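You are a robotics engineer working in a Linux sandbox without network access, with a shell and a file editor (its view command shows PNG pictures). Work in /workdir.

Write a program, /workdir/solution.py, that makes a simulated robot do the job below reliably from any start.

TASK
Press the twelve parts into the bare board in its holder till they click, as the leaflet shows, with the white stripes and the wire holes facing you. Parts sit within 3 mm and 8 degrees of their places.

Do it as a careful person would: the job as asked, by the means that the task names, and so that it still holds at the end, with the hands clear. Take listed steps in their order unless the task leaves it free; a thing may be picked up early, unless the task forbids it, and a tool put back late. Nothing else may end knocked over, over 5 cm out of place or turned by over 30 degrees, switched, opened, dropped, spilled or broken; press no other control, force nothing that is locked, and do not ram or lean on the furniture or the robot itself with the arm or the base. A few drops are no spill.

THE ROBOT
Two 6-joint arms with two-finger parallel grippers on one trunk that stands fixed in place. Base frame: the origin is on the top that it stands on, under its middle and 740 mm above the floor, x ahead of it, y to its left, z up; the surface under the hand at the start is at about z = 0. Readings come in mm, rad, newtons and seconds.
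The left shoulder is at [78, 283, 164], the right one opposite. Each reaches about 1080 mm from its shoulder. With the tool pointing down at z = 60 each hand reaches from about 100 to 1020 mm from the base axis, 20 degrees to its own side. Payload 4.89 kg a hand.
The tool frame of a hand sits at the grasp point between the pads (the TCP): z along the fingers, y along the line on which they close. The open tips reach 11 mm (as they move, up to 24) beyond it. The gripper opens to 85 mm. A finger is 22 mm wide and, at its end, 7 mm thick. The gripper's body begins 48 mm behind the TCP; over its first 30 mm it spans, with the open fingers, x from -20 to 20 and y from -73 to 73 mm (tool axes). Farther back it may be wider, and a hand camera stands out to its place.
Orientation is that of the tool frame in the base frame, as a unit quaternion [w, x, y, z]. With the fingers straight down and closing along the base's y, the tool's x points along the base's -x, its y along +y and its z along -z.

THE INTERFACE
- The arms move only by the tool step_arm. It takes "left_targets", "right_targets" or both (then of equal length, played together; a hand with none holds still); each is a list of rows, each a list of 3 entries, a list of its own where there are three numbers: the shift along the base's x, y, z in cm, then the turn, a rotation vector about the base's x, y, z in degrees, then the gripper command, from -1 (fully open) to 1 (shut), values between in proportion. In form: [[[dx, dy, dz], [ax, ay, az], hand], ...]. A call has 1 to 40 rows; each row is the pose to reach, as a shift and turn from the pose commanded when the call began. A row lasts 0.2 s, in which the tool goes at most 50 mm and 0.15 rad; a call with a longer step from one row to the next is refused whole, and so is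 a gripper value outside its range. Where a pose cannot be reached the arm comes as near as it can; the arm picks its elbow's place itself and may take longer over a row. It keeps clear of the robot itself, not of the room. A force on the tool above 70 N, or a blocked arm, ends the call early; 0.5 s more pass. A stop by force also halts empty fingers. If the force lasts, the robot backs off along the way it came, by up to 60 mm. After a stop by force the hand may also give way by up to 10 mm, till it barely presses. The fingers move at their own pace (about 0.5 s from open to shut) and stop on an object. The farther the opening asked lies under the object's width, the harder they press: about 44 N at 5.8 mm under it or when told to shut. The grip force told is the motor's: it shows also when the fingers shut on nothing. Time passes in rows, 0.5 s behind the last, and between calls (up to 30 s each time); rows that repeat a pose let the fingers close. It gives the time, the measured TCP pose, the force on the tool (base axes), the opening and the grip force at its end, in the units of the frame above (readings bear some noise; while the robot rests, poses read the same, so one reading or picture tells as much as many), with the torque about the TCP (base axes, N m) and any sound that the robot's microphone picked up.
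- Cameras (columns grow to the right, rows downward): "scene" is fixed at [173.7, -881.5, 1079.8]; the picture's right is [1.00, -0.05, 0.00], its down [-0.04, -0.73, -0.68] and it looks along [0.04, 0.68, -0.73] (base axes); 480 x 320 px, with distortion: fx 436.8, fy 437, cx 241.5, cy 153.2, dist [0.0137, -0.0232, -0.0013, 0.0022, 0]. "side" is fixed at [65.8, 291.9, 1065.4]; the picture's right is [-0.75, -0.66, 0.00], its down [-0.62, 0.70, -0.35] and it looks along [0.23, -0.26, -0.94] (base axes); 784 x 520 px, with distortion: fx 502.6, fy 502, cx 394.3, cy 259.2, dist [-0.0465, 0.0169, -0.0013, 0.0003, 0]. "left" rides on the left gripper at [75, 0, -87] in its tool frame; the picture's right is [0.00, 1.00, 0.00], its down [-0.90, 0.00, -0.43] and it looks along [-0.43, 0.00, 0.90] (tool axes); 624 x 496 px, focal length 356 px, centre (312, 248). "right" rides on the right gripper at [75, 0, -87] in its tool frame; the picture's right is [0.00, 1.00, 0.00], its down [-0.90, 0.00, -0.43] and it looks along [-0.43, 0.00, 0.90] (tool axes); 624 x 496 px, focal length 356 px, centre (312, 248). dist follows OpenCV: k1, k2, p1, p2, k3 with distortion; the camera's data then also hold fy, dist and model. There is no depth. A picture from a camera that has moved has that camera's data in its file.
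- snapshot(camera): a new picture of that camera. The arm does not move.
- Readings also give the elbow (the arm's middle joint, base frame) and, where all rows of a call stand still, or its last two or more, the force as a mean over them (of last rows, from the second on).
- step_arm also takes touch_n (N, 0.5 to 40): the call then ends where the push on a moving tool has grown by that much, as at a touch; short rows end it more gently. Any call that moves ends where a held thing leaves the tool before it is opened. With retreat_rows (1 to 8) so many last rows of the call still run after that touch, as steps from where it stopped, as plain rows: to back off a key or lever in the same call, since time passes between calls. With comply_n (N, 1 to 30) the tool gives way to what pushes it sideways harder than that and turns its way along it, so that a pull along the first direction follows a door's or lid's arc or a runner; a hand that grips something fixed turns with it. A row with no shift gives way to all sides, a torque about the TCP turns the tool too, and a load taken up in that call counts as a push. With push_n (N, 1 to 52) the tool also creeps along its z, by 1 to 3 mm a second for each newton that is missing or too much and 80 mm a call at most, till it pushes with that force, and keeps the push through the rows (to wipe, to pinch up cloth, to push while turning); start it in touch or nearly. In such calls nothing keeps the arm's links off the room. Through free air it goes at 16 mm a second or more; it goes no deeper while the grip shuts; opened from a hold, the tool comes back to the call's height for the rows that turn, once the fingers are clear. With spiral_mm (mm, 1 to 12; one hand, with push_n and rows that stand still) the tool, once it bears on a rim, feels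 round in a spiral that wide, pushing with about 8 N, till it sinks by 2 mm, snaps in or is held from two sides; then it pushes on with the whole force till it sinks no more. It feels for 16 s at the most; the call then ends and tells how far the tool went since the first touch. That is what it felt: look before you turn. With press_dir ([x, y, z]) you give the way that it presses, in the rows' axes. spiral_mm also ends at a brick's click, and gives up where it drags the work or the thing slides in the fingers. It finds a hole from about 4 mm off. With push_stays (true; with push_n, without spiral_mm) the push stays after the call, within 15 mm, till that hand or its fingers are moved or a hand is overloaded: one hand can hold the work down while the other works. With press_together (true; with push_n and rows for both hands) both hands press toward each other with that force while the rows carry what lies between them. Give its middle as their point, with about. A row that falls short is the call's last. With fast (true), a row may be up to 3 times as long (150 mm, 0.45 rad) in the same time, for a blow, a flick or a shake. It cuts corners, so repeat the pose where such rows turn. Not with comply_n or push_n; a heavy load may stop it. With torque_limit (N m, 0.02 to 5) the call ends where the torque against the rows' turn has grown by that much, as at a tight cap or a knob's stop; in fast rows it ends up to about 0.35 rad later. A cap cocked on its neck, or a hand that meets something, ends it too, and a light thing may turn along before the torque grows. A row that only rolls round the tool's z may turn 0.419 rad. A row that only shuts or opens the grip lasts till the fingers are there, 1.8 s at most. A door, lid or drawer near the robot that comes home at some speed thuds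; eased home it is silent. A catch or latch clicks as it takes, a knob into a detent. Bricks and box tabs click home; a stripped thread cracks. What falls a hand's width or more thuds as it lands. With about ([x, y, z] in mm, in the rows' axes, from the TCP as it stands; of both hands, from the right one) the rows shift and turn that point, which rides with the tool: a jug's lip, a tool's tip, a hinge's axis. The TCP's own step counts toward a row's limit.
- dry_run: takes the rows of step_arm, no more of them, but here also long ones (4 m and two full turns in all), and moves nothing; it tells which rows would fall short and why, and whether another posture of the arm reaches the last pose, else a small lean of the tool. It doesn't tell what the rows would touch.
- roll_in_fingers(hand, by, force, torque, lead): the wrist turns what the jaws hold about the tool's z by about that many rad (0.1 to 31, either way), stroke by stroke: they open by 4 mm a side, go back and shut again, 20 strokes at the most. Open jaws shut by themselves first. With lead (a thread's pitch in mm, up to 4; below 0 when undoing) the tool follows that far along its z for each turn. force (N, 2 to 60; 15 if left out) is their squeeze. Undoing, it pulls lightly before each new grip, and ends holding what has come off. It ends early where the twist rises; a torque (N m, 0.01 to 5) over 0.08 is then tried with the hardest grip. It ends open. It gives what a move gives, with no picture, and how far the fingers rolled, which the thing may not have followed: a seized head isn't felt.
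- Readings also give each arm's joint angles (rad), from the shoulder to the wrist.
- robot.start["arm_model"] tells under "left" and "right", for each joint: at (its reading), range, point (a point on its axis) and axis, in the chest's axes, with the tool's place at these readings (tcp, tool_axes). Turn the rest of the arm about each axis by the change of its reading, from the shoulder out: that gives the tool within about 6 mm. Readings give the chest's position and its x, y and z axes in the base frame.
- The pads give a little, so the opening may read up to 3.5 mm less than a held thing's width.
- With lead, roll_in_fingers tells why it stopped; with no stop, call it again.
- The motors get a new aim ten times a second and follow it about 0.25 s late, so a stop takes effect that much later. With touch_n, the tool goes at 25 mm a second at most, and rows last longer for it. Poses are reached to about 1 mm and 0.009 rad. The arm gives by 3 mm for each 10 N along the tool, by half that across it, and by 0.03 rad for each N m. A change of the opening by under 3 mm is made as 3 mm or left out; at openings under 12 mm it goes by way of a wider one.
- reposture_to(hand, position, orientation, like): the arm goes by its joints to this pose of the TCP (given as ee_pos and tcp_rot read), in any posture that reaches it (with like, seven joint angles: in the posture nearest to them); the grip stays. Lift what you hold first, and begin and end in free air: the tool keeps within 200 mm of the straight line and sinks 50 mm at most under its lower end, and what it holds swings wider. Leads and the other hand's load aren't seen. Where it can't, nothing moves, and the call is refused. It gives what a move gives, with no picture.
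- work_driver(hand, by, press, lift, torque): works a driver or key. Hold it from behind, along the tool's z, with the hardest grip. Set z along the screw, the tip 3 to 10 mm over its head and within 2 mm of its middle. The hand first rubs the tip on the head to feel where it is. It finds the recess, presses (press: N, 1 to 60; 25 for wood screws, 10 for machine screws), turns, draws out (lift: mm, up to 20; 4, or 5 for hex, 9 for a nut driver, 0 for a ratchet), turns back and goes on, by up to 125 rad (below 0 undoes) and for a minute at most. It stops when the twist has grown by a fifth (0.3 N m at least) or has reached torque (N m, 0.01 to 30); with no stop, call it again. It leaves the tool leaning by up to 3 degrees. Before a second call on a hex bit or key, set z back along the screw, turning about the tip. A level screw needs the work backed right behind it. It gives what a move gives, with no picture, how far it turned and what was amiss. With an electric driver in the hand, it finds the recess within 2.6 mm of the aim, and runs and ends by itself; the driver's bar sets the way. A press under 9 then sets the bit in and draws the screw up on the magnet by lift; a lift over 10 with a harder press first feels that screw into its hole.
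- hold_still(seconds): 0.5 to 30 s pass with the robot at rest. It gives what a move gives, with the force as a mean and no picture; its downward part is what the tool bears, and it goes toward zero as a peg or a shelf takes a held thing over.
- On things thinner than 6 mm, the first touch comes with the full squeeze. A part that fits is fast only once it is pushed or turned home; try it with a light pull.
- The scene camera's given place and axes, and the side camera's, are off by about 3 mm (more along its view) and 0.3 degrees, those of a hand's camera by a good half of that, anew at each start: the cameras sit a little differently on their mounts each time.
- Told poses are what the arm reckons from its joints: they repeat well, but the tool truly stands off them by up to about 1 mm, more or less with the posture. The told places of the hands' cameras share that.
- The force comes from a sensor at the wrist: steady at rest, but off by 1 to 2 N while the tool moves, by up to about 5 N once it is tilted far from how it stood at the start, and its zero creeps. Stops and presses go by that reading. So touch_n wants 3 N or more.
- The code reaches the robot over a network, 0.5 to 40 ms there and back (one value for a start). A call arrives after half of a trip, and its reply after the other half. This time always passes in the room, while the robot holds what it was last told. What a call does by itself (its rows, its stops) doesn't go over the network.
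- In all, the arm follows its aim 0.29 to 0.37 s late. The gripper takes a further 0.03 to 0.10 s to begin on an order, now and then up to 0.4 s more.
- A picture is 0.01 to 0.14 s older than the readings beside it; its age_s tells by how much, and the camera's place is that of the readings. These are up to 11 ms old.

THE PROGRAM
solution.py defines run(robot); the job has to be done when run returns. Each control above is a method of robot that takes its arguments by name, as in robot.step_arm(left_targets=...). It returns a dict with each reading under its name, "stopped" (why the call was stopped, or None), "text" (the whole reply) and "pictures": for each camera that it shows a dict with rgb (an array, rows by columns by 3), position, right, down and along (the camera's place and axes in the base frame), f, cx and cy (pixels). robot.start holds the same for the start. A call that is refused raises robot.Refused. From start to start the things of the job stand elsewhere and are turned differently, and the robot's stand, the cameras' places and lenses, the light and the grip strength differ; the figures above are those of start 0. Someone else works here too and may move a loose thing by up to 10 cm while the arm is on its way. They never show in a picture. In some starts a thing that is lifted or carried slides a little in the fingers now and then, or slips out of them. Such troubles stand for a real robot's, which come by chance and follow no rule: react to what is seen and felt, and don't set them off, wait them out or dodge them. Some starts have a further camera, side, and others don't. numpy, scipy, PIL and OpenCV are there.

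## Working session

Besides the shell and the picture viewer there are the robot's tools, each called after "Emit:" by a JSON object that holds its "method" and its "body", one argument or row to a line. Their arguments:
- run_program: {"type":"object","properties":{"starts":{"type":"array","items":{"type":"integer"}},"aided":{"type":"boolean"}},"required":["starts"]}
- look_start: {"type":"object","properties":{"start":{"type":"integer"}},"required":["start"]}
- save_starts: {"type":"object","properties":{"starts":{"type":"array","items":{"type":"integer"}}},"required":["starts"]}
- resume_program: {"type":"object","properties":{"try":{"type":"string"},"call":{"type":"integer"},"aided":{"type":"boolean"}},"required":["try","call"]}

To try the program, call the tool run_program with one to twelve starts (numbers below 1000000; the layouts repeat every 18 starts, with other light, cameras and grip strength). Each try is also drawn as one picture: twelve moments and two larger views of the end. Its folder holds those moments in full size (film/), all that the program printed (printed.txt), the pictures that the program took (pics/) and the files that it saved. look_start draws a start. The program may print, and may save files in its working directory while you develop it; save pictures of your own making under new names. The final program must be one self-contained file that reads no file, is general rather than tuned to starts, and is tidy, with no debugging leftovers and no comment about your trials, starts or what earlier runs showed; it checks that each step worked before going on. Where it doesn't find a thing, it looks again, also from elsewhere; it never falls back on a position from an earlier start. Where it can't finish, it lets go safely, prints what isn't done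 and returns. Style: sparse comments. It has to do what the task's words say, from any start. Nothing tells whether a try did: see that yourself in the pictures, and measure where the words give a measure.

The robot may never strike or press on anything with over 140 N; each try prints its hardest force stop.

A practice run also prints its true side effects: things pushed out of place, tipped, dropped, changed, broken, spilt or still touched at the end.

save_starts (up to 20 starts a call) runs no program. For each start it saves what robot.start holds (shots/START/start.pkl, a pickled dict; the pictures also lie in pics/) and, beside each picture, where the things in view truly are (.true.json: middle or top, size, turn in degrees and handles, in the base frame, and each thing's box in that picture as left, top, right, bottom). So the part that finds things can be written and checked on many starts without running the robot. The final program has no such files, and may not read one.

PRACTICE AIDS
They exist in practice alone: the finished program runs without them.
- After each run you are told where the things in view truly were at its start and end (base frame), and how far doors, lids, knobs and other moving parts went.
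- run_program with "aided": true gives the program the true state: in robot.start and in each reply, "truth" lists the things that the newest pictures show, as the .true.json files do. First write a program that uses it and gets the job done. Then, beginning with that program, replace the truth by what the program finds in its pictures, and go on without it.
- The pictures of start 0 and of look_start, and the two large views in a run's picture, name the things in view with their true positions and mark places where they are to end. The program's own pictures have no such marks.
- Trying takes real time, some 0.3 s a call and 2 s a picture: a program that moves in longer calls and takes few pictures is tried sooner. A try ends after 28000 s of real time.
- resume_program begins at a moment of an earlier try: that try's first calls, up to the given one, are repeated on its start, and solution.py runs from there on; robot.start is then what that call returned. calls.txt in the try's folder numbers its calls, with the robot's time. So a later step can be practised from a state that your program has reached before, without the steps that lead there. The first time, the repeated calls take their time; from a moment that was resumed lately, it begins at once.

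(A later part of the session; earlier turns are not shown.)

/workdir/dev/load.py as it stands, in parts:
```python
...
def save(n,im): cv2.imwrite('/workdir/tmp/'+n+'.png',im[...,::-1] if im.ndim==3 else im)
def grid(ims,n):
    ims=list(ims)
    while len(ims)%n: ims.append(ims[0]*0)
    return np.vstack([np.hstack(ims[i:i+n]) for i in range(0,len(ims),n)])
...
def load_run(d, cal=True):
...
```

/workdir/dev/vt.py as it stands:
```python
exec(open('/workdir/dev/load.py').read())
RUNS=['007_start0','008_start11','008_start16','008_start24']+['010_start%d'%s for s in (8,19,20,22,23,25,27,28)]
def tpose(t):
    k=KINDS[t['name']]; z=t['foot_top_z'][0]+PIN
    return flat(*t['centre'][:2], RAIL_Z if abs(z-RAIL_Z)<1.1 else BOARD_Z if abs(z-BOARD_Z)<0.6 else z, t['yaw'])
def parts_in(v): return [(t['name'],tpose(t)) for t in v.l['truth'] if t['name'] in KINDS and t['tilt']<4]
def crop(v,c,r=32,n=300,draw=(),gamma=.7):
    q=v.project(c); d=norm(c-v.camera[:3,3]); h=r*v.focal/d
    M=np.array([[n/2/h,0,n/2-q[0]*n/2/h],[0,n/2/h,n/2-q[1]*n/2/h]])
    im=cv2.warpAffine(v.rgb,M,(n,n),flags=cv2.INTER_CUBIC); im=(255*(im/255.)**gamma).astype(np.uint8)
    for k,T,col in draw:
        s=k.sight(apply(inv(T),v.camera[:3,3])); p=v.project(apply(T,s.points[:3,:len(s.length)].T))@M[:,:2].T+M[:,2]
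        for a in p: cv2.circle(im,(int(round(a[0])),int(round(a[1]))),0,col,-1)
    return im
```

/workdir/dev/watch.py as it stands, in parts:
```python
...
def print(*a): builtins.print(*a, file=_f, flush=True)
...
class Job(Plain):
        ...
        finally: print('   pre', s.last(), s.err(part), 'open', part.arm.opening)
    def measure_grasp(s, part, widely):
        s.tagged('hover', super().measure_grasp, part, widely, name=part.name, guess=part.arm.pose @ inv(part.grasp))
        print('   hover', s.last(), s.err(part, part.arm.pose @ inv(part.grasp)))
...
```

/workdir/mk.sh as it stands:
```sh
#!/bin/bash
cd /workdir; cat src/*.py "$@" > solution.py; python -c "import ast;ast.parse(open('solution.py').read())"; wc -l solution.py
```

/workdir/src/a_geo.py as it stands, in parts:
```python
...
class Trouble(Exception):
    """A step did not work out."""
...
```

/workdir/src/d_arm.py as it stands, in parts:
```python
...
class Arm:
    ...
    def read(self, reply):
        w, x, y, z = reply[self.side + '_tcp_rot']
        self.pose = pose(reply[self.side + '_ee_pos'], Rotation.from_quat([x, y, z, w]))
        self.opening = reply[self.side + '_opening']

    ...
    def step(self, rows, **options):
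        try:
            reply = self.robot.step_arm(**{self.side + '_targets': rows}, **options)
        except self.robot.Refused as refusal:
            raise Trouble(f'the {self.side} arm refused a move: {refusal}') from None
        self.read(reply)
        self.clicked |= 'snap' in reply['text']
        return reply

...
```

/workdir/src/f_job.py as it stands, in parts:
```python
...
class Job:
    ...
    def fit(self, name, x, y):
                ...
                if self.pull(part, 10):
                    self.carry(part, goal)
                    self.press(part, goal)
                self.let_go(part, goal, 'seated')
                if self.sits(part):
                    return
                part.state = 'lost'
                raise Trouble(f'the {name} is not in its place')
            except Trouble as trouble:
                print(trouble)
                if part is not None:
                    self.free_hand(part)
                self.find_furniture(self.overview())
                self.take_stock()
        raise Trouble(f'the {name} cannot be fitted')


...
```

```bash
cd /workdir; python - <<'EOF'
p='src/d_arm.py'; s=open(p).read()
s=s.replace("""        reply = self.robot.step_arm(**{self.side + '_targets': rows}, **options)
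        self.read(reply)
""","""        try:
            reply = self.robot.step_arm(**{self.side + '_targets': rows}, **options)
        except self.robot.Refused as refusal:
            raise Trouble(f'the {self.side} arm refused a move: {refusal}') from None
        self.read(reply)
""")
open(p,'w').write(s)
p='src/f_job.py'; s=open(p).read()
s=s.replace("except (Trouble, robot.Refused) as trouble:","except Trouble as trouble:")
open(p,'w').write(s)
EOF
./mk.sh
```

```text
1311 solution.py
```

Emit:
{"method": "run_program", "body": {
  "starts": [101,102,103,104,105,106]
}}

```text
start 101: the program ran to its end; ended at 744 s after 377 calls; force stops 0; side effects: none; picture: runs/013_start101/film.png
truly, at the start (base frame, mm): black capacitor middle [254.0, 223.0, 31.0], turned -86.0 degrees; black capacitor middle [303.0, -570.0, 31.0], turned -163.0 degrees; yellow transformer middle [264.0, 87.0, 27.0], turned 4.0 degrees; heat sink middle [263.0, -440.0, 28.0], turned -73.0 degrees; copper choke middle [188.0, 82.0, 26.0], turned -86.0 degrees; red film capacitor middle [190.0, -462.0, 19.0], turned 17.0 degrees; brown capacitor middle [183.0, 149.0, 23.0], turned 4.0 degrees; brown capacitor middle [283.0, -505.0, 23.0], turned -73.0 degrees; blue relay middle [259.0, 155.0, 21.0], turned -86.0 degrees; blue relay middle [231.0, -592.0, 21.0], turned -73.0 degrees; orange terminal block middle [178.0, 217.0, 20.0], turned -86.0 degrees; grey terminal block middle [210.0, -527.0, 20.0], turned -73.0 degrees; leaflet middle [588.0, -267.0, 133.0], turned -95.0 degrees; left parts tray middle [221.0, 152.0, 6.0], turned -86.0 degrees
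truly, at the end (base frame, mm): black capacitor middle [358.0, -136.0, 50.0], turned -90.0 degrees; black capacitor middle [358.0, -90.0, 50.0], turned -90.0 degrees; yellow transformer middle [356.0, -188.0, 46.0], turned -90.0 degrees; heat sink middle [362.0, -255.0, 47.0], turned -90.0 degrees; copper choke middle [306.0, -96.0, 45.0], turned -90.0 degrees; red film capacitor middle [306.0, -150.0, 38.0], turned -89.0 degrees; brown capacitor middle [310.0, -216.0, 42.0], turned -90.0 degrees; brown capacitor middle [310.0, -260.0, 42.0], turned -90.0 degrees; blue relay middle [258.0, -150.0, 40.0], turned -90.0 degrees; blue relay middle [258.0, -202.0, 40.0], turned -90.0 degrees; orange terminal block middle [254.0, -96.0, 39.0], turned -90.0 degrees; grey terminal block middle [254.0, -260.0, 39.0], turned -90.0 degrees; leaflet middle [588.0, -267.0, 133.0], turned -95.0 degrees; right parts tray middle [247.0, -516.0, 6.0], turned -73.0 degrees
the black capacitor is not where it was

start 102: the program ran to its end; ended at 558 s after 290 calls; force stops 0; side effects: none; picture: runs/013_start102/film.png
truly, at the start (base frame, mm): black capacitor middle [250.0, 408.0, 31.0], turned -67.0 degrees; black capacitor middle [239.0, -347.0, 31.0], turned 178.0 degrees; yellow transformer middle [303.0, 282.0, 27.0], turned 23.0 degrees; heat sink middle [244.0, -211.0, 28.0], turned -92.0 degrees; copper choke middle [233.0, 253.0, 26.0], turned -67.0 degrees; red film capacitor middle [168.0, -208.0, 19.0], turned -2.0 degrees; brown capacitor middle [206.0, 316.0, 23.0], turned 23.0 degrees; brown capacitor middle [242.0, -279.0, 23.0], turned -92.0 degrees; blue relay middle [277.0, 345.0, 21.0], turned -67.0 degrees; blue relay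 middle [163.0, -344.0, 21.0], turned -92.0 degrees; orange terminal block middle [180.0, 379.0, 20.0], turned -67.0 degrees; grey terminal block middle [166.0, -276.0, 20.0], turned -92.0 degrees; leaflet middle [571.0, -88.0, 133.0], turned -98.0 degrees; left parts tray middle [241.0, 330.0, 6.0], turned -67.0 degrees
truly, at the end (base frame, mm): black capacitor middle [358.0, 110.0, 50.0], turned -91.0 degrees; black capacitor middle [358.0, 64.0, 50.0], turned -90.0 degrees; yellow transformer middle [356.0, 12.0, 46.0], turned -90.0 degrees; heat sink middle [362.0, -55.0, 47.0], turned -90.0 degrees; copper choke middle [306.0, 104.0, 45.0], turned -90.0 degrees; red film capacitor middle [306.0, 50.0, 38.0], turned -90.0 degrees; brown capacitor middle [310.0, -60.0, 42.0], turned -89.0 degrees; brown capacitor middle [310.0, -16.0, 42.0], turned -90.0 degrees; blue relay middle [258.0, 50.0, 40.0], turned -90.0 degrees; blue relay middle [258.0, -2.0, 40.0], turned -90.0 degrees; orange terminal block middle [254.0, 104.0, 39.0], turned -90.0 degrees; grey terminal block middle [254.0, -60.0, 39.0], turned -90.0 degrees; left parts tray middle [241.0, 330.0, 6.0], turned -67.0 degrees; right parts tray middle [204.0, -278.0, 6.0], turned -92.0 degrees

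start 103: the program ran to its end; ended at 569 s after 290 calls; force stops 0; side effects: none; picture: runs/013_start103/film.png
truly, at the start (base frame, mm): black capacitor middle [355.0, 487.0, 31.0], turned -85.0 degrees; black capacitor middle [192.0, -279.0, 31.0], turned 151.0 degrees; yellow transformer middle [366.0, 351.0, 27.0], turned 5.0 degrees; heat sink middle [259.0, -161.0, 28.0], turned -119.0 degrees; copper choke middle [291.0, 345.0, 26.0], turned -85.0 degrees; red film capacitor middle [193.0, -124.0, 19.0], turned -29.0 degrees; brown capacitor middle [285.0, 413.0, 23.0], turned 5.0 degrees; brown capacitor middle [226.0, -220.0, 23.0], turned -119.0 degrees; blue relay middle [361.0, 419.0, 21.0], turned -85.0 degrees; blue relay middle [126.0, -242.0, 21.0], turned -119.0 degrees; orange terminal block middle [280.0, 480.0, 20.0], turned -85.0 degrees; grey terminal block middle [159.0, -183.0, 20.0], turned -119.0 degrees; leaflet middle [602.0, 108.0, 133.0], turned -88.0 degrees; left parts tray middle [323.0, 416.0, 6.0], turned -85.0 degrees
truly, at the end (base frame, mm): black capacitor middle [358.0, 210.0, 50.0], turned -90.0 degrees; black capacitor middle [358.0, 164.0, 50.0], turned -90.0 degrees; yellow transformer middle [356.0, 112.0, 46.0], turned -90.0 degrees; heat sink middle [362.0, 45.0, 47.0], turned -90.0 degrees; copper choke middle [306.0, 204.0, 45.0], turned -91.0 degrees; red film capacitor middle [306.0, 150.0, 38.0], turned -89.0 degrees; brown capacitor middle [310.0, 40.0, 42.0], turned -90.0 degrees; brown capacitor middle [310.0, 84.0, 42.0], turned -90.0 degrees; blue relay middle [258.0, 150.0, 40.0], turned -89.0 degrees; blue relay middle [258.0, 98.0, 40.0], turned -90.0 degrees;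 orange terminal block middle [254.0, 204.0, 39.0], turned -90.0 degrees; grey terminal block middle [254.0, 40.0, 39.0], turned -90.0 degrees; left parts tray middle [323.0, 416.0, 6.0], turned -85.0 degrees; right parts tray middle [193.0, -201.0, 6.0], turned -119.0 degrees

start 104: the program ran to its end; ended at 548 s after 290 calls; force stops 0; side effects: none; picture: runs/013_start104/film.png
truly, at the start (base frame, mm): black capacitor middle [395.0, 529.0, 31.0], turned -89.0 degrees; black capacitor middle [283.0, -263.0, 31.0], turned 157.0 degrees; yellow transformer middle [397.0, 393.0, 27.0], turned 1.0 degrees; heat sink middle [335.0, -137.0, 28.0], turned -113.0 degrees; copper choke middle [321.0, 392.0, 26.0], turned -89.0 degrees; red film capacitor middle [265.0, -108.0, 19.0], turned -23.0 degrees; brown capacitor middle [320.0, 460.0, 23.0], turned 1.0 degrees; brown capacitor middle [309.0, -200.0, 23.0], turned -113.0 degrees; blue relay middle [396.0, 461.0, 21.0], turned -89.0 degrees; blue relay middle [213.0, -233.0, 21.0], turned -113.0 degrees; orange terminal block middle [319.0, 528.0, 20.0], turned -89.0 degrees; grey terminal block middle [239.0, -171.0, 20.0], turned -113.0 degrees; left parts tray middle [358.0, 460.0, 6.0], turned -89.0 degrees; leaflet middle [582.0, 244.0, 133.0], turned -84.0 degrees; right parts tray middle [274.0, -185.0, 6.0], turned -113.0 degrees
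truly, at the end (base frame, mm): black capacitor middle [358.0, 210.0, 50.0], turned -90.0 degrees; black capacitor middle [358.0, 164.0, 50.0], turned -90.0 degrees; yellow transformer middle [356.0, 112.0, 46.0], turned -90.0 degrees; heat sink middle [362.0, 45.0, 47.0], turned -90.0 degrees; copper choke middle [306.0, 204.0, 45.0], turned -90.0 degrees; red film capacitor middle [306.0, 150.0, 38.0], turned 90.0 degrees; brown capacitor middle [310.0, 40.0, 42.0], turned -90.0 degrees; brown capacitor middle [310.0, 84.0, 42.0], turned -91.0 degrees; blue relay middle [258.0, 150.0, 40.0], turned 90.0 degrees; blue relay middle [258.0, 98.0, 40.0], turned -90.0 degrees; orange terminal block middle [254.0, 204.0, 39.0], turned -90.0 degrees; grey terminal block middle [254.0, 40.0, 39.0], turned -91.0 degrees; left parts tray middle [358.0, 460.0, 6.0], turned -89.0 degrees; leaflet middle [582.0, 244.0, 133.0], turned -84.0 degrees; right parts tray middle [274.0, -185.0, 6.0], turned -113.0 degrees

start 105: the program ran to its end; ended at 557 s after 296 calls; force stops 0; side effects: none; picture: runs/013_start105/film.png
truly, at the start (base frame, mm): black capacitor middle [305.0, 421.0, 31.0], turned -95.0 degrees; black capacitor middle [360.0, -387.0, 31.0], turned 176.0 degrees; yellow transformer middle [294.0, 286.0, 27.0], turned -5.0 degrees; heat sink middle [370.0, -251.0, 28.0], turned -94.0 degrees; copper choke middle [218.0, 292.0, 26.0], turned -95.0 degrees; red film capacitor middle [294.0, -245.0, 19.0], turned -4.0 degrees; brown capacitor middle [223.0, 360.0, 23.0], turned -5.0 degrees; brown capacitor middle [365.0, -319.0, 23.0], turned -94.0 degrees; blue relay middle [299.0, 354.0, 21.0], turned -95.0 degrees;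 blue relay middle [284.0, -381.0, 21.0], turned -94.0 degrees; orange terminal block middle [229.0, 428.0, 20.0], turned -95.0 degrees; grey terminal block middle [289.0, -313.0, 20.0], turned -94.0 degrees; leaflet middle [577.0, -57.0, 133.0], turned -81.0 degrees; left parts tray middle [261.0, 357.0, 6.0], turned -95.0 degrees; right parts tray middle [327.0, -316.0, 6.0], turned -94.0 degrees
truly, at the end (base frame, mm): black capacitor middle [358.0, 110.0, 50.0], turned -90.0 degrees; black capacitor middle [358.0, 64.0, 50.0], turned -90.0 degrees; yellow transformer middle [356.0, 12.0, 46.0], turned -90.0 degrees; heat sink middle [362.0, -55.0, 47.0], turned -90.0 degrees; copper choke middle [306.0, 104.0, 45.0], turned -90.0 degrees; red film capacitor middle [306.0, 50.0, 38.0], turned 90.0 degrees; brown capacitor middle [310.0, -60.0, 42.0], turned -90.0 degrees; brown capacitor middle [310.0, -16.0, 42.0], turned -91.0 degrees; blue relay middle [258.0, 50.0, 40.0], turned -90.0 degrees; blue relay middle [258.0, -2.0, 40.0], turned -90.0 degrees; orange terminal block middle [254.0, 104.0, 39.0], turned -90.0 degrees; grey terminal block middle [254.0, -60.0, 39.0], turned -90.0 degrees; right parts tray middle [327.0, -316.0, 6.0], turned -94.0 degrees; left parts tray middle [261.0, 357.0, 6.0], turned -95.0 degrees

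start 106: the program ran to its end; ended at 567 s after 292 calls; force stops 0; side effects: none; picture: runs/013_start106/film.png
truly, at the start (base frame, mm): black capacitor middle [277.0, 481.0, 31.0], turned -77.0 degrees; black capacitor middle [253.0, -313.0, 31.0], turned -172.0 degrees; yellow transformer middle [306.0, 348.0, 27.0], turned 13.0 degrees; heat sink middle [234.0, -178.0, 28.0], turned -82.0 degrees; copper choke middle [232.0, 332.0, 26.0], turned -77.0 degrees; red film capacitor middle [159.0, -188.0, 19.0], turned 8.0 degrees; brown capacitor middle [217.0, 398.0, 23.0], turned 13.0 degrees; brown capacitor middle [244.0, -245.0, 23.0], turned -82.0 degrees; blue relay middle [292.0, 415.0, 21.0], turned -77.0 degrees; blue relay middle [177.0, -323.0, 21.0], turned -82.0 degrees; orange terminal block middle [203.0, 465.0, 20.0], turned -77.0 degrees; grey terminal block middle [168.0, -255.0, 20.0], turned -82.0 degrees; leaflet middle [501.0, 80.0, 133.0], turned -96.0 degrees; left parts tray middle [255.0, 406.0, 6.0], turned -77.0 degrees; right parts tray middle [206.0, -250.0, 6.0], turned -82.0 degrees
truly, at the end (base frame, mm): black capacitor middle [258.0, 160.0, 50.0], turned -90.0 degrees; black capacitor middle [258.0, 114.0, 50.0], turned -90.0 degrees; yellow transformer middle [256.0, 62.0, 46.0], turned -90.0 degrees; heat sink middle [262.0, -5.0, 47.0], turned -90.0 degrees; copper choke middle [206.0, 154.0, 45.0], turned -90.0 degrees; red film capacitor middle [206.0, 100.0, 38.0], turned -90.0 degrees; brown capacitor middle [210.0, -10.0, 42.0], turned -91.0 degrees; brown capacitor middle [210.0, 34.0, 42.0], turned -90.0 degrees; blue relay middle [158.0, 100.0, 40.0], turned -90.0 degrees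; blue relay middle [158.0, 48.0, 40.0], turned -90.0 degrees; orange terminal block middle [154.0, 154.0, 39.0], turned -90.0 degrees; grey terminal block middle [154.0, -10.0, 39.0], turned -90.0 degrees; left parts tray middle [255.0, 406.0, 6.0], turned -77.0 degrees; right parts tray middle [206.0, -250.0, 6.0], turned -82.0 degrees; leaflet middle [501.0, 80.0, 133.0], turned -96.0 degrees
```

```bash
cd /workdir; cp solution.py tmp/good_013.py; ls -t tmp/*.png | head -70 | tr '\n' ' '; ls runs/002_start0/pics runs/003_start0/pics | head -40 | tr '\n' ' '
```

```text
tmp/h.png tmp/a.png tmp/b.png tmp/scene1.png tmp/scene0.png tmp/side1.png tmp/side0.png runs/002_start0/pics: 000_left.json 000_left.png 000_right.json 000_right.png 000_scene.json 000_scene.png 000_side.json 000_side.png 005_right.json 005_right.png 007_right.json 007_right.png 009_right.json 009_right.png 012_right.json 012_right.png 014_right.json 014_right.png 016_right.json 016_right.png 019_right.json 019_right.png 021_right.json 021_right.png 023_right.json 023_right.png 026_right.json 026_right.png 028_left.json 028_left.png 030_left.json 030_left.png  runs/003_start0/pics: 000_left.json 000_left.png 000_right.json 000_right.png 000_scene.json 
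```

```bash
cd /workdir; cat > tmp/l.py <<'EOF'
import cv2,glob,numpy as np
fs=sorted(glob.glob('runs/002_start0/pics/0[0-3]*_[rl]*.png'))+sorted(glob.glob('runs/003_start0/pics/0*_[rl]*.png'))[2:12]
ims=[cv2.putText(cv2.resize(cv2.imread(f),(208,165)),f[7]+f[-14:-4],(2,14),0,.45,(0,255,255)) for f in fs]
while len(ims)%6: ims.append(ims[0]*0)
cv2.imwrite('tmp/a.png',np.vstack([np.hstack(ims[i:i+6]) for i in range(0,len(ims),6)]))
EOF
python tmp/l.py
```

```text
(no output)
```

View /workdir/tmp/a.png

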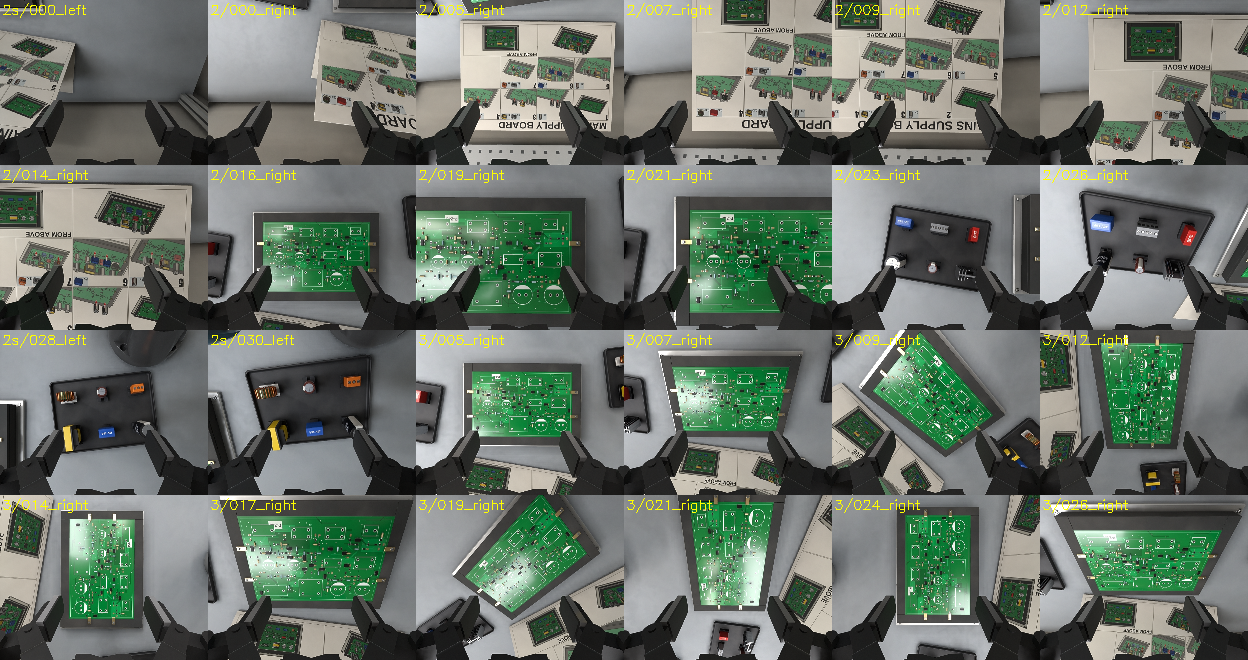

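```bash
cd /workdir; python - <<'EOF'
import cv2,numpy as np
a=cv2.imread('runs/002_start0/pics/012_right.png')[::-1,::-1]; b=cv2.imread('runs/002_start0/pics/014_right.png')[::-1,::-1]
A=cv2.resize(a[290:440,280:500],None,fx=3,fy=3,interpolation=cv2.INTER_CUBIC)
B=cv2.resize(b[130:280,40:260+200],None,fx=3,fy=3,interpolation=cv2.INTER_CUBIC)
C=cv2.resize(b[280:430,80:280],None,fx=3,fy=3,interpolation=cv2.INTER_CUBIC)
cv2.imwrite('tmp/a.png',np.vstack([np.hstack([A,C]),B]))
EOF
```

```text
(no output)
```

View /workdir/tmp/a.png

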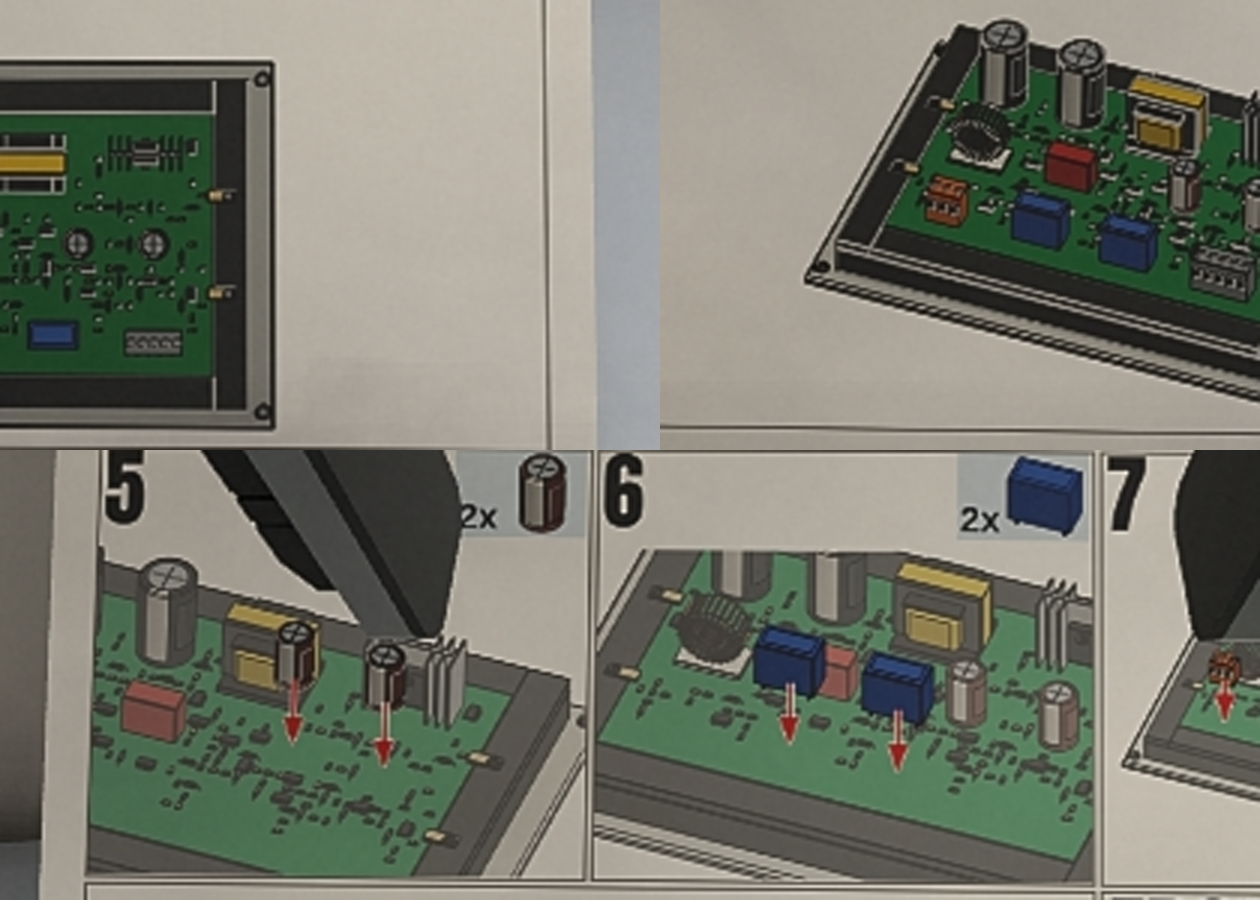

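```bash
cd /workdir; sed -i 's/^DROP = .*/DROP = 0.25/' dev/watch.py; sed -i "s/    def measure_grasp(s, part, widely):/    def measure_grasp(s, part, widely):/" dev/watch.py; ./mk.sh dev/aid.py dev/watch.py
```

```text
1435 solution.py
```

Emit:
{"method": "run_program", "body": {
  "starts": [30,31,32,33],
  "aided": true
}}

```text
start 30: the program ran to its end; ended at 1973 s after 927 calls; force stops 0; side effects: none; picture: runs/014_start30/film.png
truly, at the start (base frame, mm): black capacitor middle [250.0, 408.0, 31.0], turned -67.0 degrees; black capacitor middle [239.0, -347.0, 31.0], turned 178.0 degrees; yellow transformer middle [303.0, 282.0, 27.0], turned 23.0 degrees; heat sink middle [244.0, -211.0, 28.0], turned -92.0 degrees; copper choke middle [233.0, 253.0, 26.0], turned -67.0 degrees; red film capacitor middle [168.0, -208.0, 19.0], turned -2.0 degrees; brown capacitor middle [206.0, 316.0, 23.0], turned 23.0 degrees; brown capacitor middle [242.0, -279.0, 23.0], turned -92.0 degrees; blue relay middle [277.0, 345.0, 21.0], turned -67.0 degrees; blue relay middle [163.0, -344.0, 21.0], turned -92.0 degrees; orange terminal block middle [180.0, 379.0, 20.0], turned -67.0 degrees; grey terminal block middle [166.0, -276.0, 20.0], turned -92.0 degrees; leaflet middle [571.0, -88.0, 133.0], turned -98.0 degrees; left parts tray middle [241.0, 330.0, 6.0], turned -67.0 degrees
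truly, at the end (base frame, mm): black capacitor middle [358.0, 110.0, 50.0], turned -90.0 degrees; black capacitor middle [358.0, 64.0, 50.0], turned -90.0 degrees; yellow transformer middle [356.0, 12.0, 46.0], turned -90.0 degrees; heat sink middle [362.0, -55.0, 47.0], turned -90.0 degrees; copper choke middle [306.0, 104.0, 45.0], turned -90.0 degrees; red film capacitor middle [306.0, 50.0, 38.0], turned -90.0 degrees; brown capacitor middle [324.0, 66.0, 39.0], turned 173.0 degrees; brown capacitor middle [310.0, -16.0, 42.0], turned -88.0 degrees; blue relay middle [277.0, 345.0, 21.0], turned -67.0 degrees; blue relay middle [163.0, -344.0, 21.0], turned -92.0 degrees; orange terminal block middle [180.0, 378.0, 20.0], turned -67.0 degrees; grey terminal block middle [166.0, -276.0, 20.0], turned -92.0 degrees; left parts tray middle [241.0, 330.0, 6.0], turned -67.0 degrees; right parts tray middle [204.0, -278.0, 6.0], turned -92.0 degrees

start 31: the program ran to its end; ended at 564 s after 288 calls; force stops 0; side effects: none; picture: runs/014_start31/film.png
truly, at the start (base frame, mm): black capacitor middle [355.0, 487.0, 31.0], turned -85.0 degrees; black capacitor middle [192.0, -279.0, 31.0], turned 151.0 degrees; yellow transformer middle [366.0, 351.0, 27.0], turned 5.0 degrees; heat sink middle [259.0, -161.0, 28.0], turned -119.0 degrees; copper choke middle [291.0, 345.0, 26.0], turned -85.0 degrees; red film capacitor middle [193.0, -124.0, 19.0], turned -29.0 degrees; brown capacitor middle [285.0, 413.0, 23.0], turned 5.0 degrees; brown capacitor middle [226.0, -220.0, 23.0], turned -119.0 degrees; blue relay middle [361.0, 419.0, 21.0], turned -85.0 degrees; blue relay middle [126.0, -242.0, 21.0], turned -119.0 degrees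; orange terminal block middle [280.0, 480.0, 20.0], turned -85.0 degrees; grey terminal block middle [159.0, -183.0, 20.0], turned -119.0 degrees; leaflet middle [602.0, 108.0, 133.0], turned -88.0 degrees; left parts tray middle [323.0, 416.0, 6.0], turned -85.0 degrees
truly, at the end (base frame, mm): black capacitor middle [358.0, 210.0, 50.0], turned -90.0 degrees; black capacitor middle [358.0, 164.0, 50.0], turned -89.0 degrees; yellow transformer middle [356.0, 112.0, 46.0], turned -90.0 degrees; heat sink middle [362.0, 45.0, 47.0], turned -90.0 degrees; copper choke middle [306.0, 204.0, 45.0], turned -90.0 degrees; red film capacitor middle [306.0, 150.0, 38.0], turned -90.0 degrees; brown capacitor middle [310.0, 40.0, 42.0], turned -90.0 degrees; brown capacitor middle [310.0, 84.0, 42.0], turned -90.0 degrees; blue relay middle [258.0, 150.0, 40.0], turned -90.0 degrees; blue relay middle [258.0, 98.0, 40.0], turned -90.0 degrees; orange terminal block middle [254.0, 204.0, 39.0], turned -90.0 degrees; grey terminal block middle [254.0, 40.0, 39.0], turned -91.0 degrees; left parts tray middle [323.0, 416.0, 6.0], turned -85.0 degrees; right parts tray middle [193.0, -201.0, 6.0], turned -119.0 degrees

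start 32: the program ran to its end; ended at 1849 s after 848 calls; force stops 0; side effects: none; picture: runs/014_start32/film.png
truly, at the start (base frame, mm): black capacitor middle [395.0, 529.0, 31.0], turned -89.0 degrees; black capacitor middle [283.0, -263.0, 31.0], turned 157.0 degrees; yellow transformer middle [397.0, 393.0, 27.0], turned 1.0 degrees; heat sink middle [335.0, -137.0, 28.0], turned -113.0 degrees; copper choke middle [321.0, 392.0, 26.0], turned -89.0 degrees; red film capacitor middle [265.0, -108.0, 19.0], turned -23.0 degrees; brown capacitor middle [320.0, 460.0, 23.0], turned 1.0 degrees; brown capacitor middle [309.0, -200.0, 23.0], turned -113.0 degrees; blue relay middle [396.0, 461.0, 21.0], turned -89.0 degrees; blue relay middle [213.0, -233.0, 21.0], turned -113.0 degrees; orange terminal block middle [319.0, 528.0, 20.0], turned -89.0 degrees; grey terminal block middle [239.0, -171.0, 20.0], turned -113.0 degrees; leaflet middle [582.0, 244.0, 133.0], turned -84.0 degrees
truly, at the end (base frame, mm): black capacitor middle [399.0, 301.0, 20.0], turned -88.0 degrees; black capacitor middle [358.0, 210.0, 50.0], turned -90.0 degrees; yellow transformer middle [397.0, 393.0, 27.0], turned 1.0 degrees; heat sink middle [335.0, -137.0, 28.0], turned -113.0 degrees; copper choke middle [321.0, 392.0, 26.0], turned -89.0 degrees; red film capacitor middle [265.0, -108.0, 19.0], turned -23.0 degrees; brown capacitor middle [320.0, 460.0, 23.0], turned 1.0 degrees; brown capacitor middle [309.0, -200.0, 23.0], turned -113.0 degrees; blue relay middle [396.0, 461.0, 21.0], turned -89.0 degrees; blue relay middle [213.0, -233.0, 21.0], turned -113.0 degrees; orange terminal block middle [319.0, 528.0, 20.0], turned -89.0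 degrees; grey terminal block middle [239.0, -171.0, 20.0], turned -113.0 degrees; left parts tray middle [358.0, 460.0, 6.0], turned -89.0 degrees; leaflet middle [582.0, 244.0, 133.0], turned -84.0 degrees; right parts tray middle [274.0, -185.0, 6.0], turned -113.0 degrees

start 33: the program ran to its end; ended at 1914 s after 937 calls; force stops 0; side effects: none; picture: runs/014_start33/film.png
truly, at the start (base frame, mm): black capacitor middle [305.0, 421.0, 31.0], turned -95.0 degrees; black capacitor middle [360.0, -387.0, 31.0], turned 176.0 degrees; yellow transformer middle [294.0, 286.0, 27.0], turned -5.0 degrees; heat sink middle [370.0, -251.0, 28.0], turned -94.0 degrees; copper choke middle [218.0, 292.0, 26.0], turned -95.0 degrees; red film capacitor middle [294.0, -245.0, 19.0], turned -4.0 degrees; brown capacitor middle [223.0, 360.0, 23.0], turned -5.0 degrees; brown capacitor middle [365.0, -319.0, 23.0], turned -94.0 degrees; blue relay middle [299.0, 354.0, 21.0], turned -95.0 degrees; blue relay middle [284.0, -381.0, 21.0], turned -94.0 degrees; orange terminal block middle [229.0, 428.0, 20.0], turned -95.0 degrees; grey terminal block middle [289.0, -313.0, 20.0], turned -94.0 degrees; leaflet middle [577.0, -57.0, 133.0], turned -81.0 degrees; left parts tray middle [261.0, 357.0, 6.0], turned -95.0 degrees; right parts tray middle [327.0, -316.0, 6.0], turned -94.0 degrees
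truly, at the end (base frame, mm): black capacitor middle [305.0, 420.0, 36.0], turned 26.0 degrees; black capacitor middle [386.0, -334.0, 18.0], turned 176.0 degrees; yellow transformer middle [294.0, 286.0, 27.0], turned -5.0 degrees; heat sink middle [370.0, -251.0, 28.0], turned -94.0 degrees; copper choke middle [218.0, 292.0, 26.0], turned -95.0 degrees; red film capacitor middle [294.0, -245.0, 19.0], turned -4.0 degrees; brown capacitor middle [223.0, 360.0, 23.0], turned -5.0 degrees; brown capacitor middle [365.0, -318.0, 23.0], turned -94.0 degrees; blue relay middle [299.0, 354.0, 21.0], turned -95.0 degrees; blue relay middle [284.0, -381.0, 21.0], turned -94.0 degrees; orange terminal block middle [229.0, 428.0, 20.0], turned -95.0 degrees; grey terminal block middle [289.0, -313.0, 20.0], turned -94.0 degrees; right parts tray middle [327.0, -316.0, 6.0], turned -94.0 degrees; left parts tray middle [261.0, 357.0, 6.0], turned -95.0 degrees
```

```bash
cd /workdir; grep -v "^trays\|^board" runs/014_start30/dev.txt | awk '/INJECT/{f=1} f' | grep -v "^   seat True\|press SNAP\|^   hover s 0.[4-9]" | cut -c1-190 | head -90
```

```text
   INJECT drop at [329.1  68.2 127.2]
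dropped
   hunt brown capacitor [[333.0, 72.0, 108.0]]
     tile ['0.51 [324.  67.  38.]', '0.44 [323.  61.  38.]', '0.25 [327.  61.  46.]']
     close 0.48 [326 78 39] yaw 172 tilt 91 views 3
stock 12 {} call 353 t 693
   STOCK brown capacitor [326 78 39] yaw 172 tilt 91 err [-0.9 -0.3  0.4] yaw 0.8 tilt -1.2
there is no way to take a brown capacitor
   hunt brown capacitor [[325.0, 66.0, 39.0]]
     tile ['0.51 [324.  67.  37.]', '0.45 [323.  61.  37.]', '0.30 [328.  66.  43.]']
     close 0.47 [326 78 39] yaw 172 tilt 91 views 3
stock 12 {} call 417 t 841
   STOCK brown capacitor [326 78 39] yaw 172 tilt 91 err [-0.6 -0.2  0. ] yaw 1.1 tilt -1.1
there is no way to take a brown capacitor
   hunt brown capacitor [[325.0, 66.0, 39.0]]
     tile ['0.51 [324.  67.  38.]', '0.45 [326.  66.  39.]', '0.44 [323.  61.  38.]']
     close 0.47 [327 78 39] yaw 172 tilt 91 views 3
stock 12 {} call 481 t 988
   STOCK brown capacitor [327 78 39] yaw 172 tilt 91 err [-1.  -0.4  0.3] yaw 0.6 tilt -1.0
there is no way to take a brown capacitor
   hunt brown capacitor [[325.0, 66.0, 39.0]]
     tile ['0.51 [324.  67.  37.]', '0.44 [323.  58.  37.]', '0.33 [324.  67.  38.]']
     close 0.47 [326 78 39] yaw 172 tilt 91 views 3
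stock 12 {} call 545 t 1138
   STOCK brown capacitor [326 78 39] yaw 172 tilt 91 err [-0.7 -0.3  0.4] yaw 1.0 tilt -1.2
there is no way to take a brown capacitor
   hunt brown capacitor [[325.0, 66.0, 39.0]]
     tile ['0.51 [324.  67.  38.]', '0.46 [325.  67.  39.]', '0.44 [323.  61.  37.]']
     close 0.47 [327 78 39] yaw 172 tilt 91 views 3
stock 12 {} call 609 t 1289
   STOCK brown capacitor [327 78 39] yaw 172 tilt 91 err [-0.9 -0.3  0.4] yaw 1.2 tilt -0.7
there is no way to take a brown capacitor
   hunt brown capacitor [[325.0, 66.0, 39.0]]
     tile ['0.51 [322.  67.  39.]', '0.47 [324.  67.  40.]', '0.45 [321.  62.  39.]']
     close 0.48 [325 78 40] yaw 172 tilt 91 views 3
stock 12 {} call 671 t 1427
   STOCK brown capacitor [325 78 40] yaw 172 tilt 91 err [ 1.  -0.4 -1. ] yaw 0.7 tilt -1.0
there is no way to take a brown capacitor
   hunt brown capacitor [[323.0, 66.0, 40.0]]
     tile ['0.51 [324.  67.  38.]', '0.46 [326.  67.  39.]', '0.43 [323.  58.  38.]']
     close 0.48 [326 78 39] yaw 172 tilt 91 views 3
stock 12 {} call 733 t 1556
   STOCK brown capacitor [326 78 39] yaw 172 tilt 91 err [-0.6 -0.2  0.2] yaw 1.0 tilt -1.0
there is no way to take a brown capacitor
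   hunt brown capacitor [[325.0, 66.0, 39.0]]
     tile ['0.52 [324.  67.  36.]', '0.45 [323.  58.  37.]', '0.33 [328.  66.  42.]']
     close 0.47 [326 78 39] yaw 172 tilt 91 views 3
stock 12 {} call 797 t 1692
   STOCK brown capacitor [326 78 39] yaw 172 tilt 91 err [-0.7 -0.3 -0. ] yaw 1.3 tilt -1.1
there is no way to take a brown capacitor
   hunt brown capacitor [[325.0, 66.0, 39.0]]
     tile ['0.50 [324.  67.  38.]', '0.43 [323.  58.  38.]', '0.28 [328.  66.  44.]']
     close 0.48 [326 78 39] yaw 172 tilt 91 views 3
stock 12 {} call 861 t 1826
   STOCK brown capacitor [326 78 39] yaw 172 tilt 91 err [-0.8 -0.3  0.5] yaw 1.0 tilt -1.1
there is no way to take a brown capacitor
   hunt brown capacitor [[325.0, 66.0, 38.0]]
     tile ['0.52 [324.  67.  37.]', '0.44 [323.  60.  37.]', '0.32 [328.  66.  43.]']
     close 0.47 [326 78 39] yaw 172 tilt 92 views 3
stock 12 {} call 925 t 1961
   STOCK brown capacitor [326 78 39] yaw 172 tilt 92 err [-0.9 -0.4  0.2] yaw 0.8 tilt -1.5
Stopped: the brown capacitor cannot be fitted. Not fitted: brown capacitor, blue relay, blue relay, orange terminal block, grey terminal block
END 1972.5 cpu 435.761008754
```

```bash
cd /workdir; for s in 32 33; do echo "#### $s"; grep -v "^trays\|^board" runs/014_start$s/dev.txt | awk '/INJECT|not where/{f=1} f' | grep -v "^   seat True\|press SNAP\|^   hover s 0.[4-9]" | cut -c1-170 | head -36; done
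```

```text
#### 32
   INJECT drop at [394.9 528.1 113.9]
dropped
stock 12 {} call 125 t 242
== black capacitor left w 27 lean 0>0 cost 1.9  call 126 t 242 cpu 3
   pre s 0.56 d [-0.4 -0.1  0. ] a 0.1 err [-0.5  0.  -0.4] yaw -0.1 tilt -0.0 open 26.8
   INJECT drop at [400.8 300.2 113.8]
dropped
   hunt black capacitor [[401.0, 300.0, 90.0]]
     tile ['0.47 [404. 372.  13.]', '0.47 [403. 371.  15.]', '0.46 [404. 371.  13.]']
     close 0.44 [387 371 6] yaw 96 tilt 91 views 3
stock 12 {} call 197 t 400
   STOCK black capacitor [387 371 6] yaw 96 tilt 91 err [99. 99. 99.] yaw 0.0 tilt 0.0
== black capacitor right w 27 lean 10>10 cost 3.1  call 200 t 416 cpu 2
   pre s 0.54 d [0.4 0.7 0. ] a 0.1 err [-1.1 -0.5 -0.4] yaw -0.0 tilt -0.0 open 26.8
there is no way to take a black capacitor
   hunt black capacitor [[407.0, 371.0, 6.0]]
     tile ['0.42 [405. 372.  11.]', '0.42 [403. 372.  10.]', '0.42 [401. 424.  18.]']
     close 0.42 [387 370 4] yaw 126 tilt 91 views 3
stock 12 {} call 273 t 574
   STOCK black capacitor [387 370 4] yaw 126 tilt 91 err [99. 99. 99.] yaw 0.0 tilt 0.0
there is no way to take a black capacitor
   hunt black capacitor [[407.0, 370.0, 3.0]]
     tile ['0.42 [393. 424.  17.]', '0.41 [405. 372.  14.]', '0.40 [400. 423.  19.]']
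     close 0.42 [386 423 16] yaw 81 tilt 88 views 3
stock 12 {} call 331 t 707
   STOCK black capacitor [386 423 16] yaw 81 tilt 88 err [99. 99. 99.] yaw 0.0 tilt 0.0
there is no way to take a black capacitor
   hunt black capacitor [[406.0, 423.0, 17.0]]
     tile ['0.45 [397. 416.  17.]', '0.43 [406. 416.  15.]', '0.42 [405. 416.  14.]']
     close 0.34 [387 415 -0] yaw -95 tilt 89 views 3
     tile ['0.45 [407. 414.  14.]', '0.44 [407. 414.  11.]', '0.44 [406. 414.  15.]']
     close 0.41 [386 416 2] yaw 92 tilt 91 views 3
stock 12 {} call 406 t 880
   STOCK black capacitor [386 416 2] yaw 92 tilt 91 err [99. 99. 99.] yaw 0.0 tilt 0.0
there is no way to take a black capacitor
   hunt black capacitor [[406.0, 416.0, 2.0]]
#### 33
   INJECT drop at [359.4 108.   98.8]
dropped
   hunt black capacitor [[357.0, 110.0, 79.0]]
     tile ['0.39 [325. 118.  41.]', '0.38 [331. 120.  40.]', '0.34 [331. 117.  43.]']
     close 0.42 [351 112 42] yaw 89 tilt 89 views 3
stock 12 {} call 150 t 284
   STOCK black capacitor [351 112 42] yaw 89 tilt 89 err [ 0.8 -0.   1.6] yaw 180.0 tilt 0.7
== black capacitor right w 27 lean 0>0 cost 3.2  call 153 t 300 cpu 2
   pre s 0.57 d [-0.1  0.1  0. ] a 0.3 err [ 0.5 -0.2 -0.4] yaw 0.1 tilt -0.0 open 26.9
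the right hand did not reach its pose
   !! 163 326 ["stopped in row 18 (right hand): the force on the tool changed by as much as was asked; the commanded pose now lies on the row's line, as far along as the 
   hunt black capacitor [[379.0, -367.0, 31.0], [330.0, 112.0, 42.0]]
     tile ['0.46 [ 387. -333.   13.]', '0.46 [ 386. -333.   15.]', '0.43 [ 386. -333.   14.]']
     close 0.33 [385 -354 16] yaw -4 tilt 91 views 3
     tile ['0.37 [325. 126.  51.]', '0.35 [330. 114.  40.]', '0.33 [331. 113.  42.]']
     close 0.38 [305 115 43] yaw -91 tilt 90 views 3
   hunt black capacitor [[379.0, -367.0, 31.0]]
     tile ['0.44 [ 387. -332.   12.]', '0.41 [ 386. -333.   15.]', '0.35 [ 387. -327.   15.]']
     close 0.40 [386 -354 14] yaw 1 tilt 89 views 3
stock 12 {} call 261 t 531
   STOCK black capacitor [305 115 43] yaw -91 tilt 90 err [ 5.1 -0.3 -0.3] yaw -0.2 tilt -0.4
   STOCK black capacitor [386 -354 14] yaw 1 tilt 89 err [-1.8 -0.3  4. ] yaw 175.2 tilt 0.5
== black capacitor left w 27 lean 31>60 cost 30.9  call 264 t 544 cpu 0
   pre s 0.29 d [-0.7 -0.9 -0.4] a 24.1 err [ 5.1 -0.3 -0.3] yaw -0.2 tilt -0.4 open 37.6
the black capacitor is not where it was
   hunt black capacitor [[326.0, 114.0, 43.0], [388.0, -334.0, 14.0]]
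     tile ['0.40 [325. 121.  44.]', '0.39 [331. 114.  44.]', '0.34 [331. 114.  45.]']
     close 0.41 [351 113 42] yaw 89 tilt 89 views 3
   hunt black capacitor [[388.0, -334.0, 14.0]]
     tile ['0.44 [ 386. -329.   16.]', '0.42 [ 391. -248.   11.]', '0.41 [ 390. -252.   14.]']
     close 0.40 [389 -309 15] yaw 117 tilt 89 views 3
stock 12 {} call 352 t 722
   STOCK black capacitor [351 113 42] yaw 89 tilt 89 err [0.8 0.4 1.1] yaw 179.9 tilt 0.6
   STOCK black capacitor [389 -309 15] yaw 117 tilt 89 err [-1.2 -4.2  2.3] yaw 58.7 tilt 0.6
== black capacitor left w 27 lean 39>50 cost 26.0  call 355 t 736 cpu 0
   pre s 0.33 d [-0.2 -0.   1. ] a 4.3 err [0.8 0.4 1.1] yaw 179.9 tilt 0.6 open 38.1
```

```bash
cd /workdir; cat > tmp/v.py <<'EOF'
exec(open('/workdir/dev/vt.py').read())
import sys
ims=[]
for d,lo,hi in (('014_start32',150,200),('014_start33',110,262)):
    V=[v for v in load_run(d) if v.tag=='hunt' and lo<v.l['n']<hi]
    for v in V[:5]+V[8:11]:
        t=[t for t in v.l['truth'] if t['name']=='black capacitor' and t['tilt']>20]
        print(d,v.l['n'],[(x['centre'],x['yaw'],x['tilt'],x['size'],x['foot_top_z']) for x in t])
        if t: ims.append(crop(v,np.array(t[0]['centre']),70,320))
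save('a',grid(ims[:12],4))
EOF
python tmp/v.py; grep -n "did not reach" -B6 runs/014_start33/dev.txt | cut -c1-200 | head -20; sed -n 150,165p runs/014_start33/calls.txt | tr '\n' ';'
```

```text
014_start32 183 []
014_start32 186 []
014_start32 189 []
014_start32 192 []
014_start32 197 []
014_start33 136 [([331.0, 112.0, 44.0], -91.0, 90, [27.0, 27.0, 49.0], [29.0, 58.0])]
014_start33 139 [([331.0, 112.0, 44.0], -91.0, 90, [27.0, 27.0, 49.0], [29.0, 58.0])]
014_start33 142 [([331.0, 112.0, 44.0], -91.0, 90, [27.0, 27.0, 49.0], [29.0, 58.0])]
014_start33 145 [([331.0, 112.0, 44.0], -91.0, 90, [27.0, 27.0, 49.0], [29.0, 58.0])]
014_start33 150 [([331.0, 112.0, 44.0], -91.0, 90, [27.0, 27.0, 49.0], [29.0, 58.0])]
014_start33 222 [([331.0, 114.0, 43.0], -91.0, 90, [27.0, 27.0, 49.0], [27.0, 59.0]), ([386.0, -334.0, 18.0], 176.0, 90, [27.0, 27.0, 49.0], [0.0, 35.0])]
014_start33 227 [([331.0, 114.0, 43.0], -91.0, 90, [27.0, 27.0, 49.0], [27.0, 59.0]), ([386.0, -334.0, 18.0], 176.0, 90, [27.0, 27.0, 49.0], [0.0, 35.0])]
014_start33 230 [([331.0, 114.0, 43.0], -91.0, 90, [27.0, 27.0, 49.0], [27.0, 59.0]), ([386.0, -334.0, 18.0], 176.0, 90, [27.0, 27.0, 49.0], [0.0, 35.0])]
11-     tile ['0.39 [325. 118.  41.]', '0.38 [331. 120.  40.]', '0.34 [331. 117.  43.]']
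12-     close 0.42 [351 112 42] yaw 89 tilt 89 views 3
13-stock 12 {} call 150 t 284
14-   STOCK black capacitor [351 112 42] yaw 89 tilt 89 err [ 0.8 -0.   1.6] yaw 180.0 tilt 0.7
15-== black capacitor right w 27 lean 0>0 cost 3.2  call 153 t 300 cpu 2
16-   pre s 0.57 d [-0.1  0.1  0. ] a 0.3 err [ 0.5 -0.2 -0.4] yaw 0.1 tilt -0.0 open 26.9
17:the right hand did not reach its pose
150 284.4 s snapshot;151 294.8 s dry_run;152 299.7 s step_arm;153 299.8 s dry_run;154 299.8 s dry_run;155 305.0 s step_arm;156 305.0 s snapshot;157 307.9 s step_arm;158 309.3 s step_arm;159 311.0 s step_arm;160 311.0 s dry_run;161 317.1 s step_arm;162 321.9 s step_arm;163 326.1 s step_arm;164 327.5 s step_arm;165 330.7 s step_arm;
```

View /workdir/tmp/a.png

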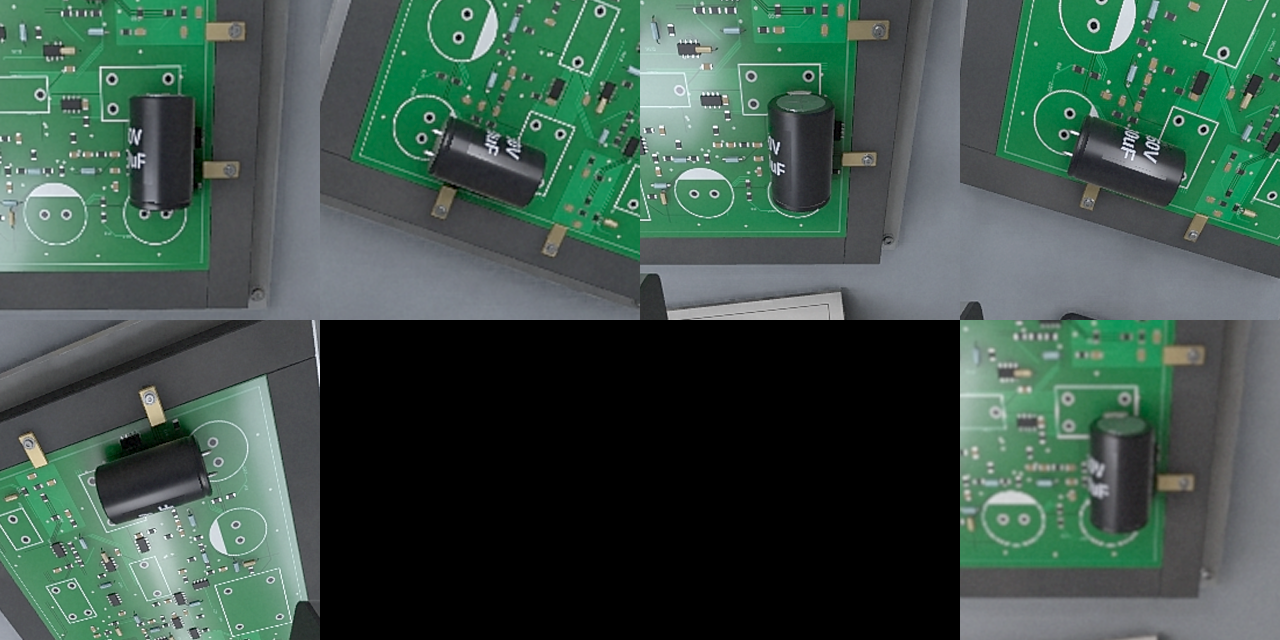

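```bash
cd /workdir; cat > solution.py <<'EOF'
def run(robot):
    s = robot.start
    print(s['text'][:1500])
    r = robot.hold_still(seconds=1)
    print({k: v for k, v in r.items() if k in ('right_ee_pos','right_tcp_rot') })
    r = robot.snapshot(camera='right')
EOF
```

```text
(no output)
```

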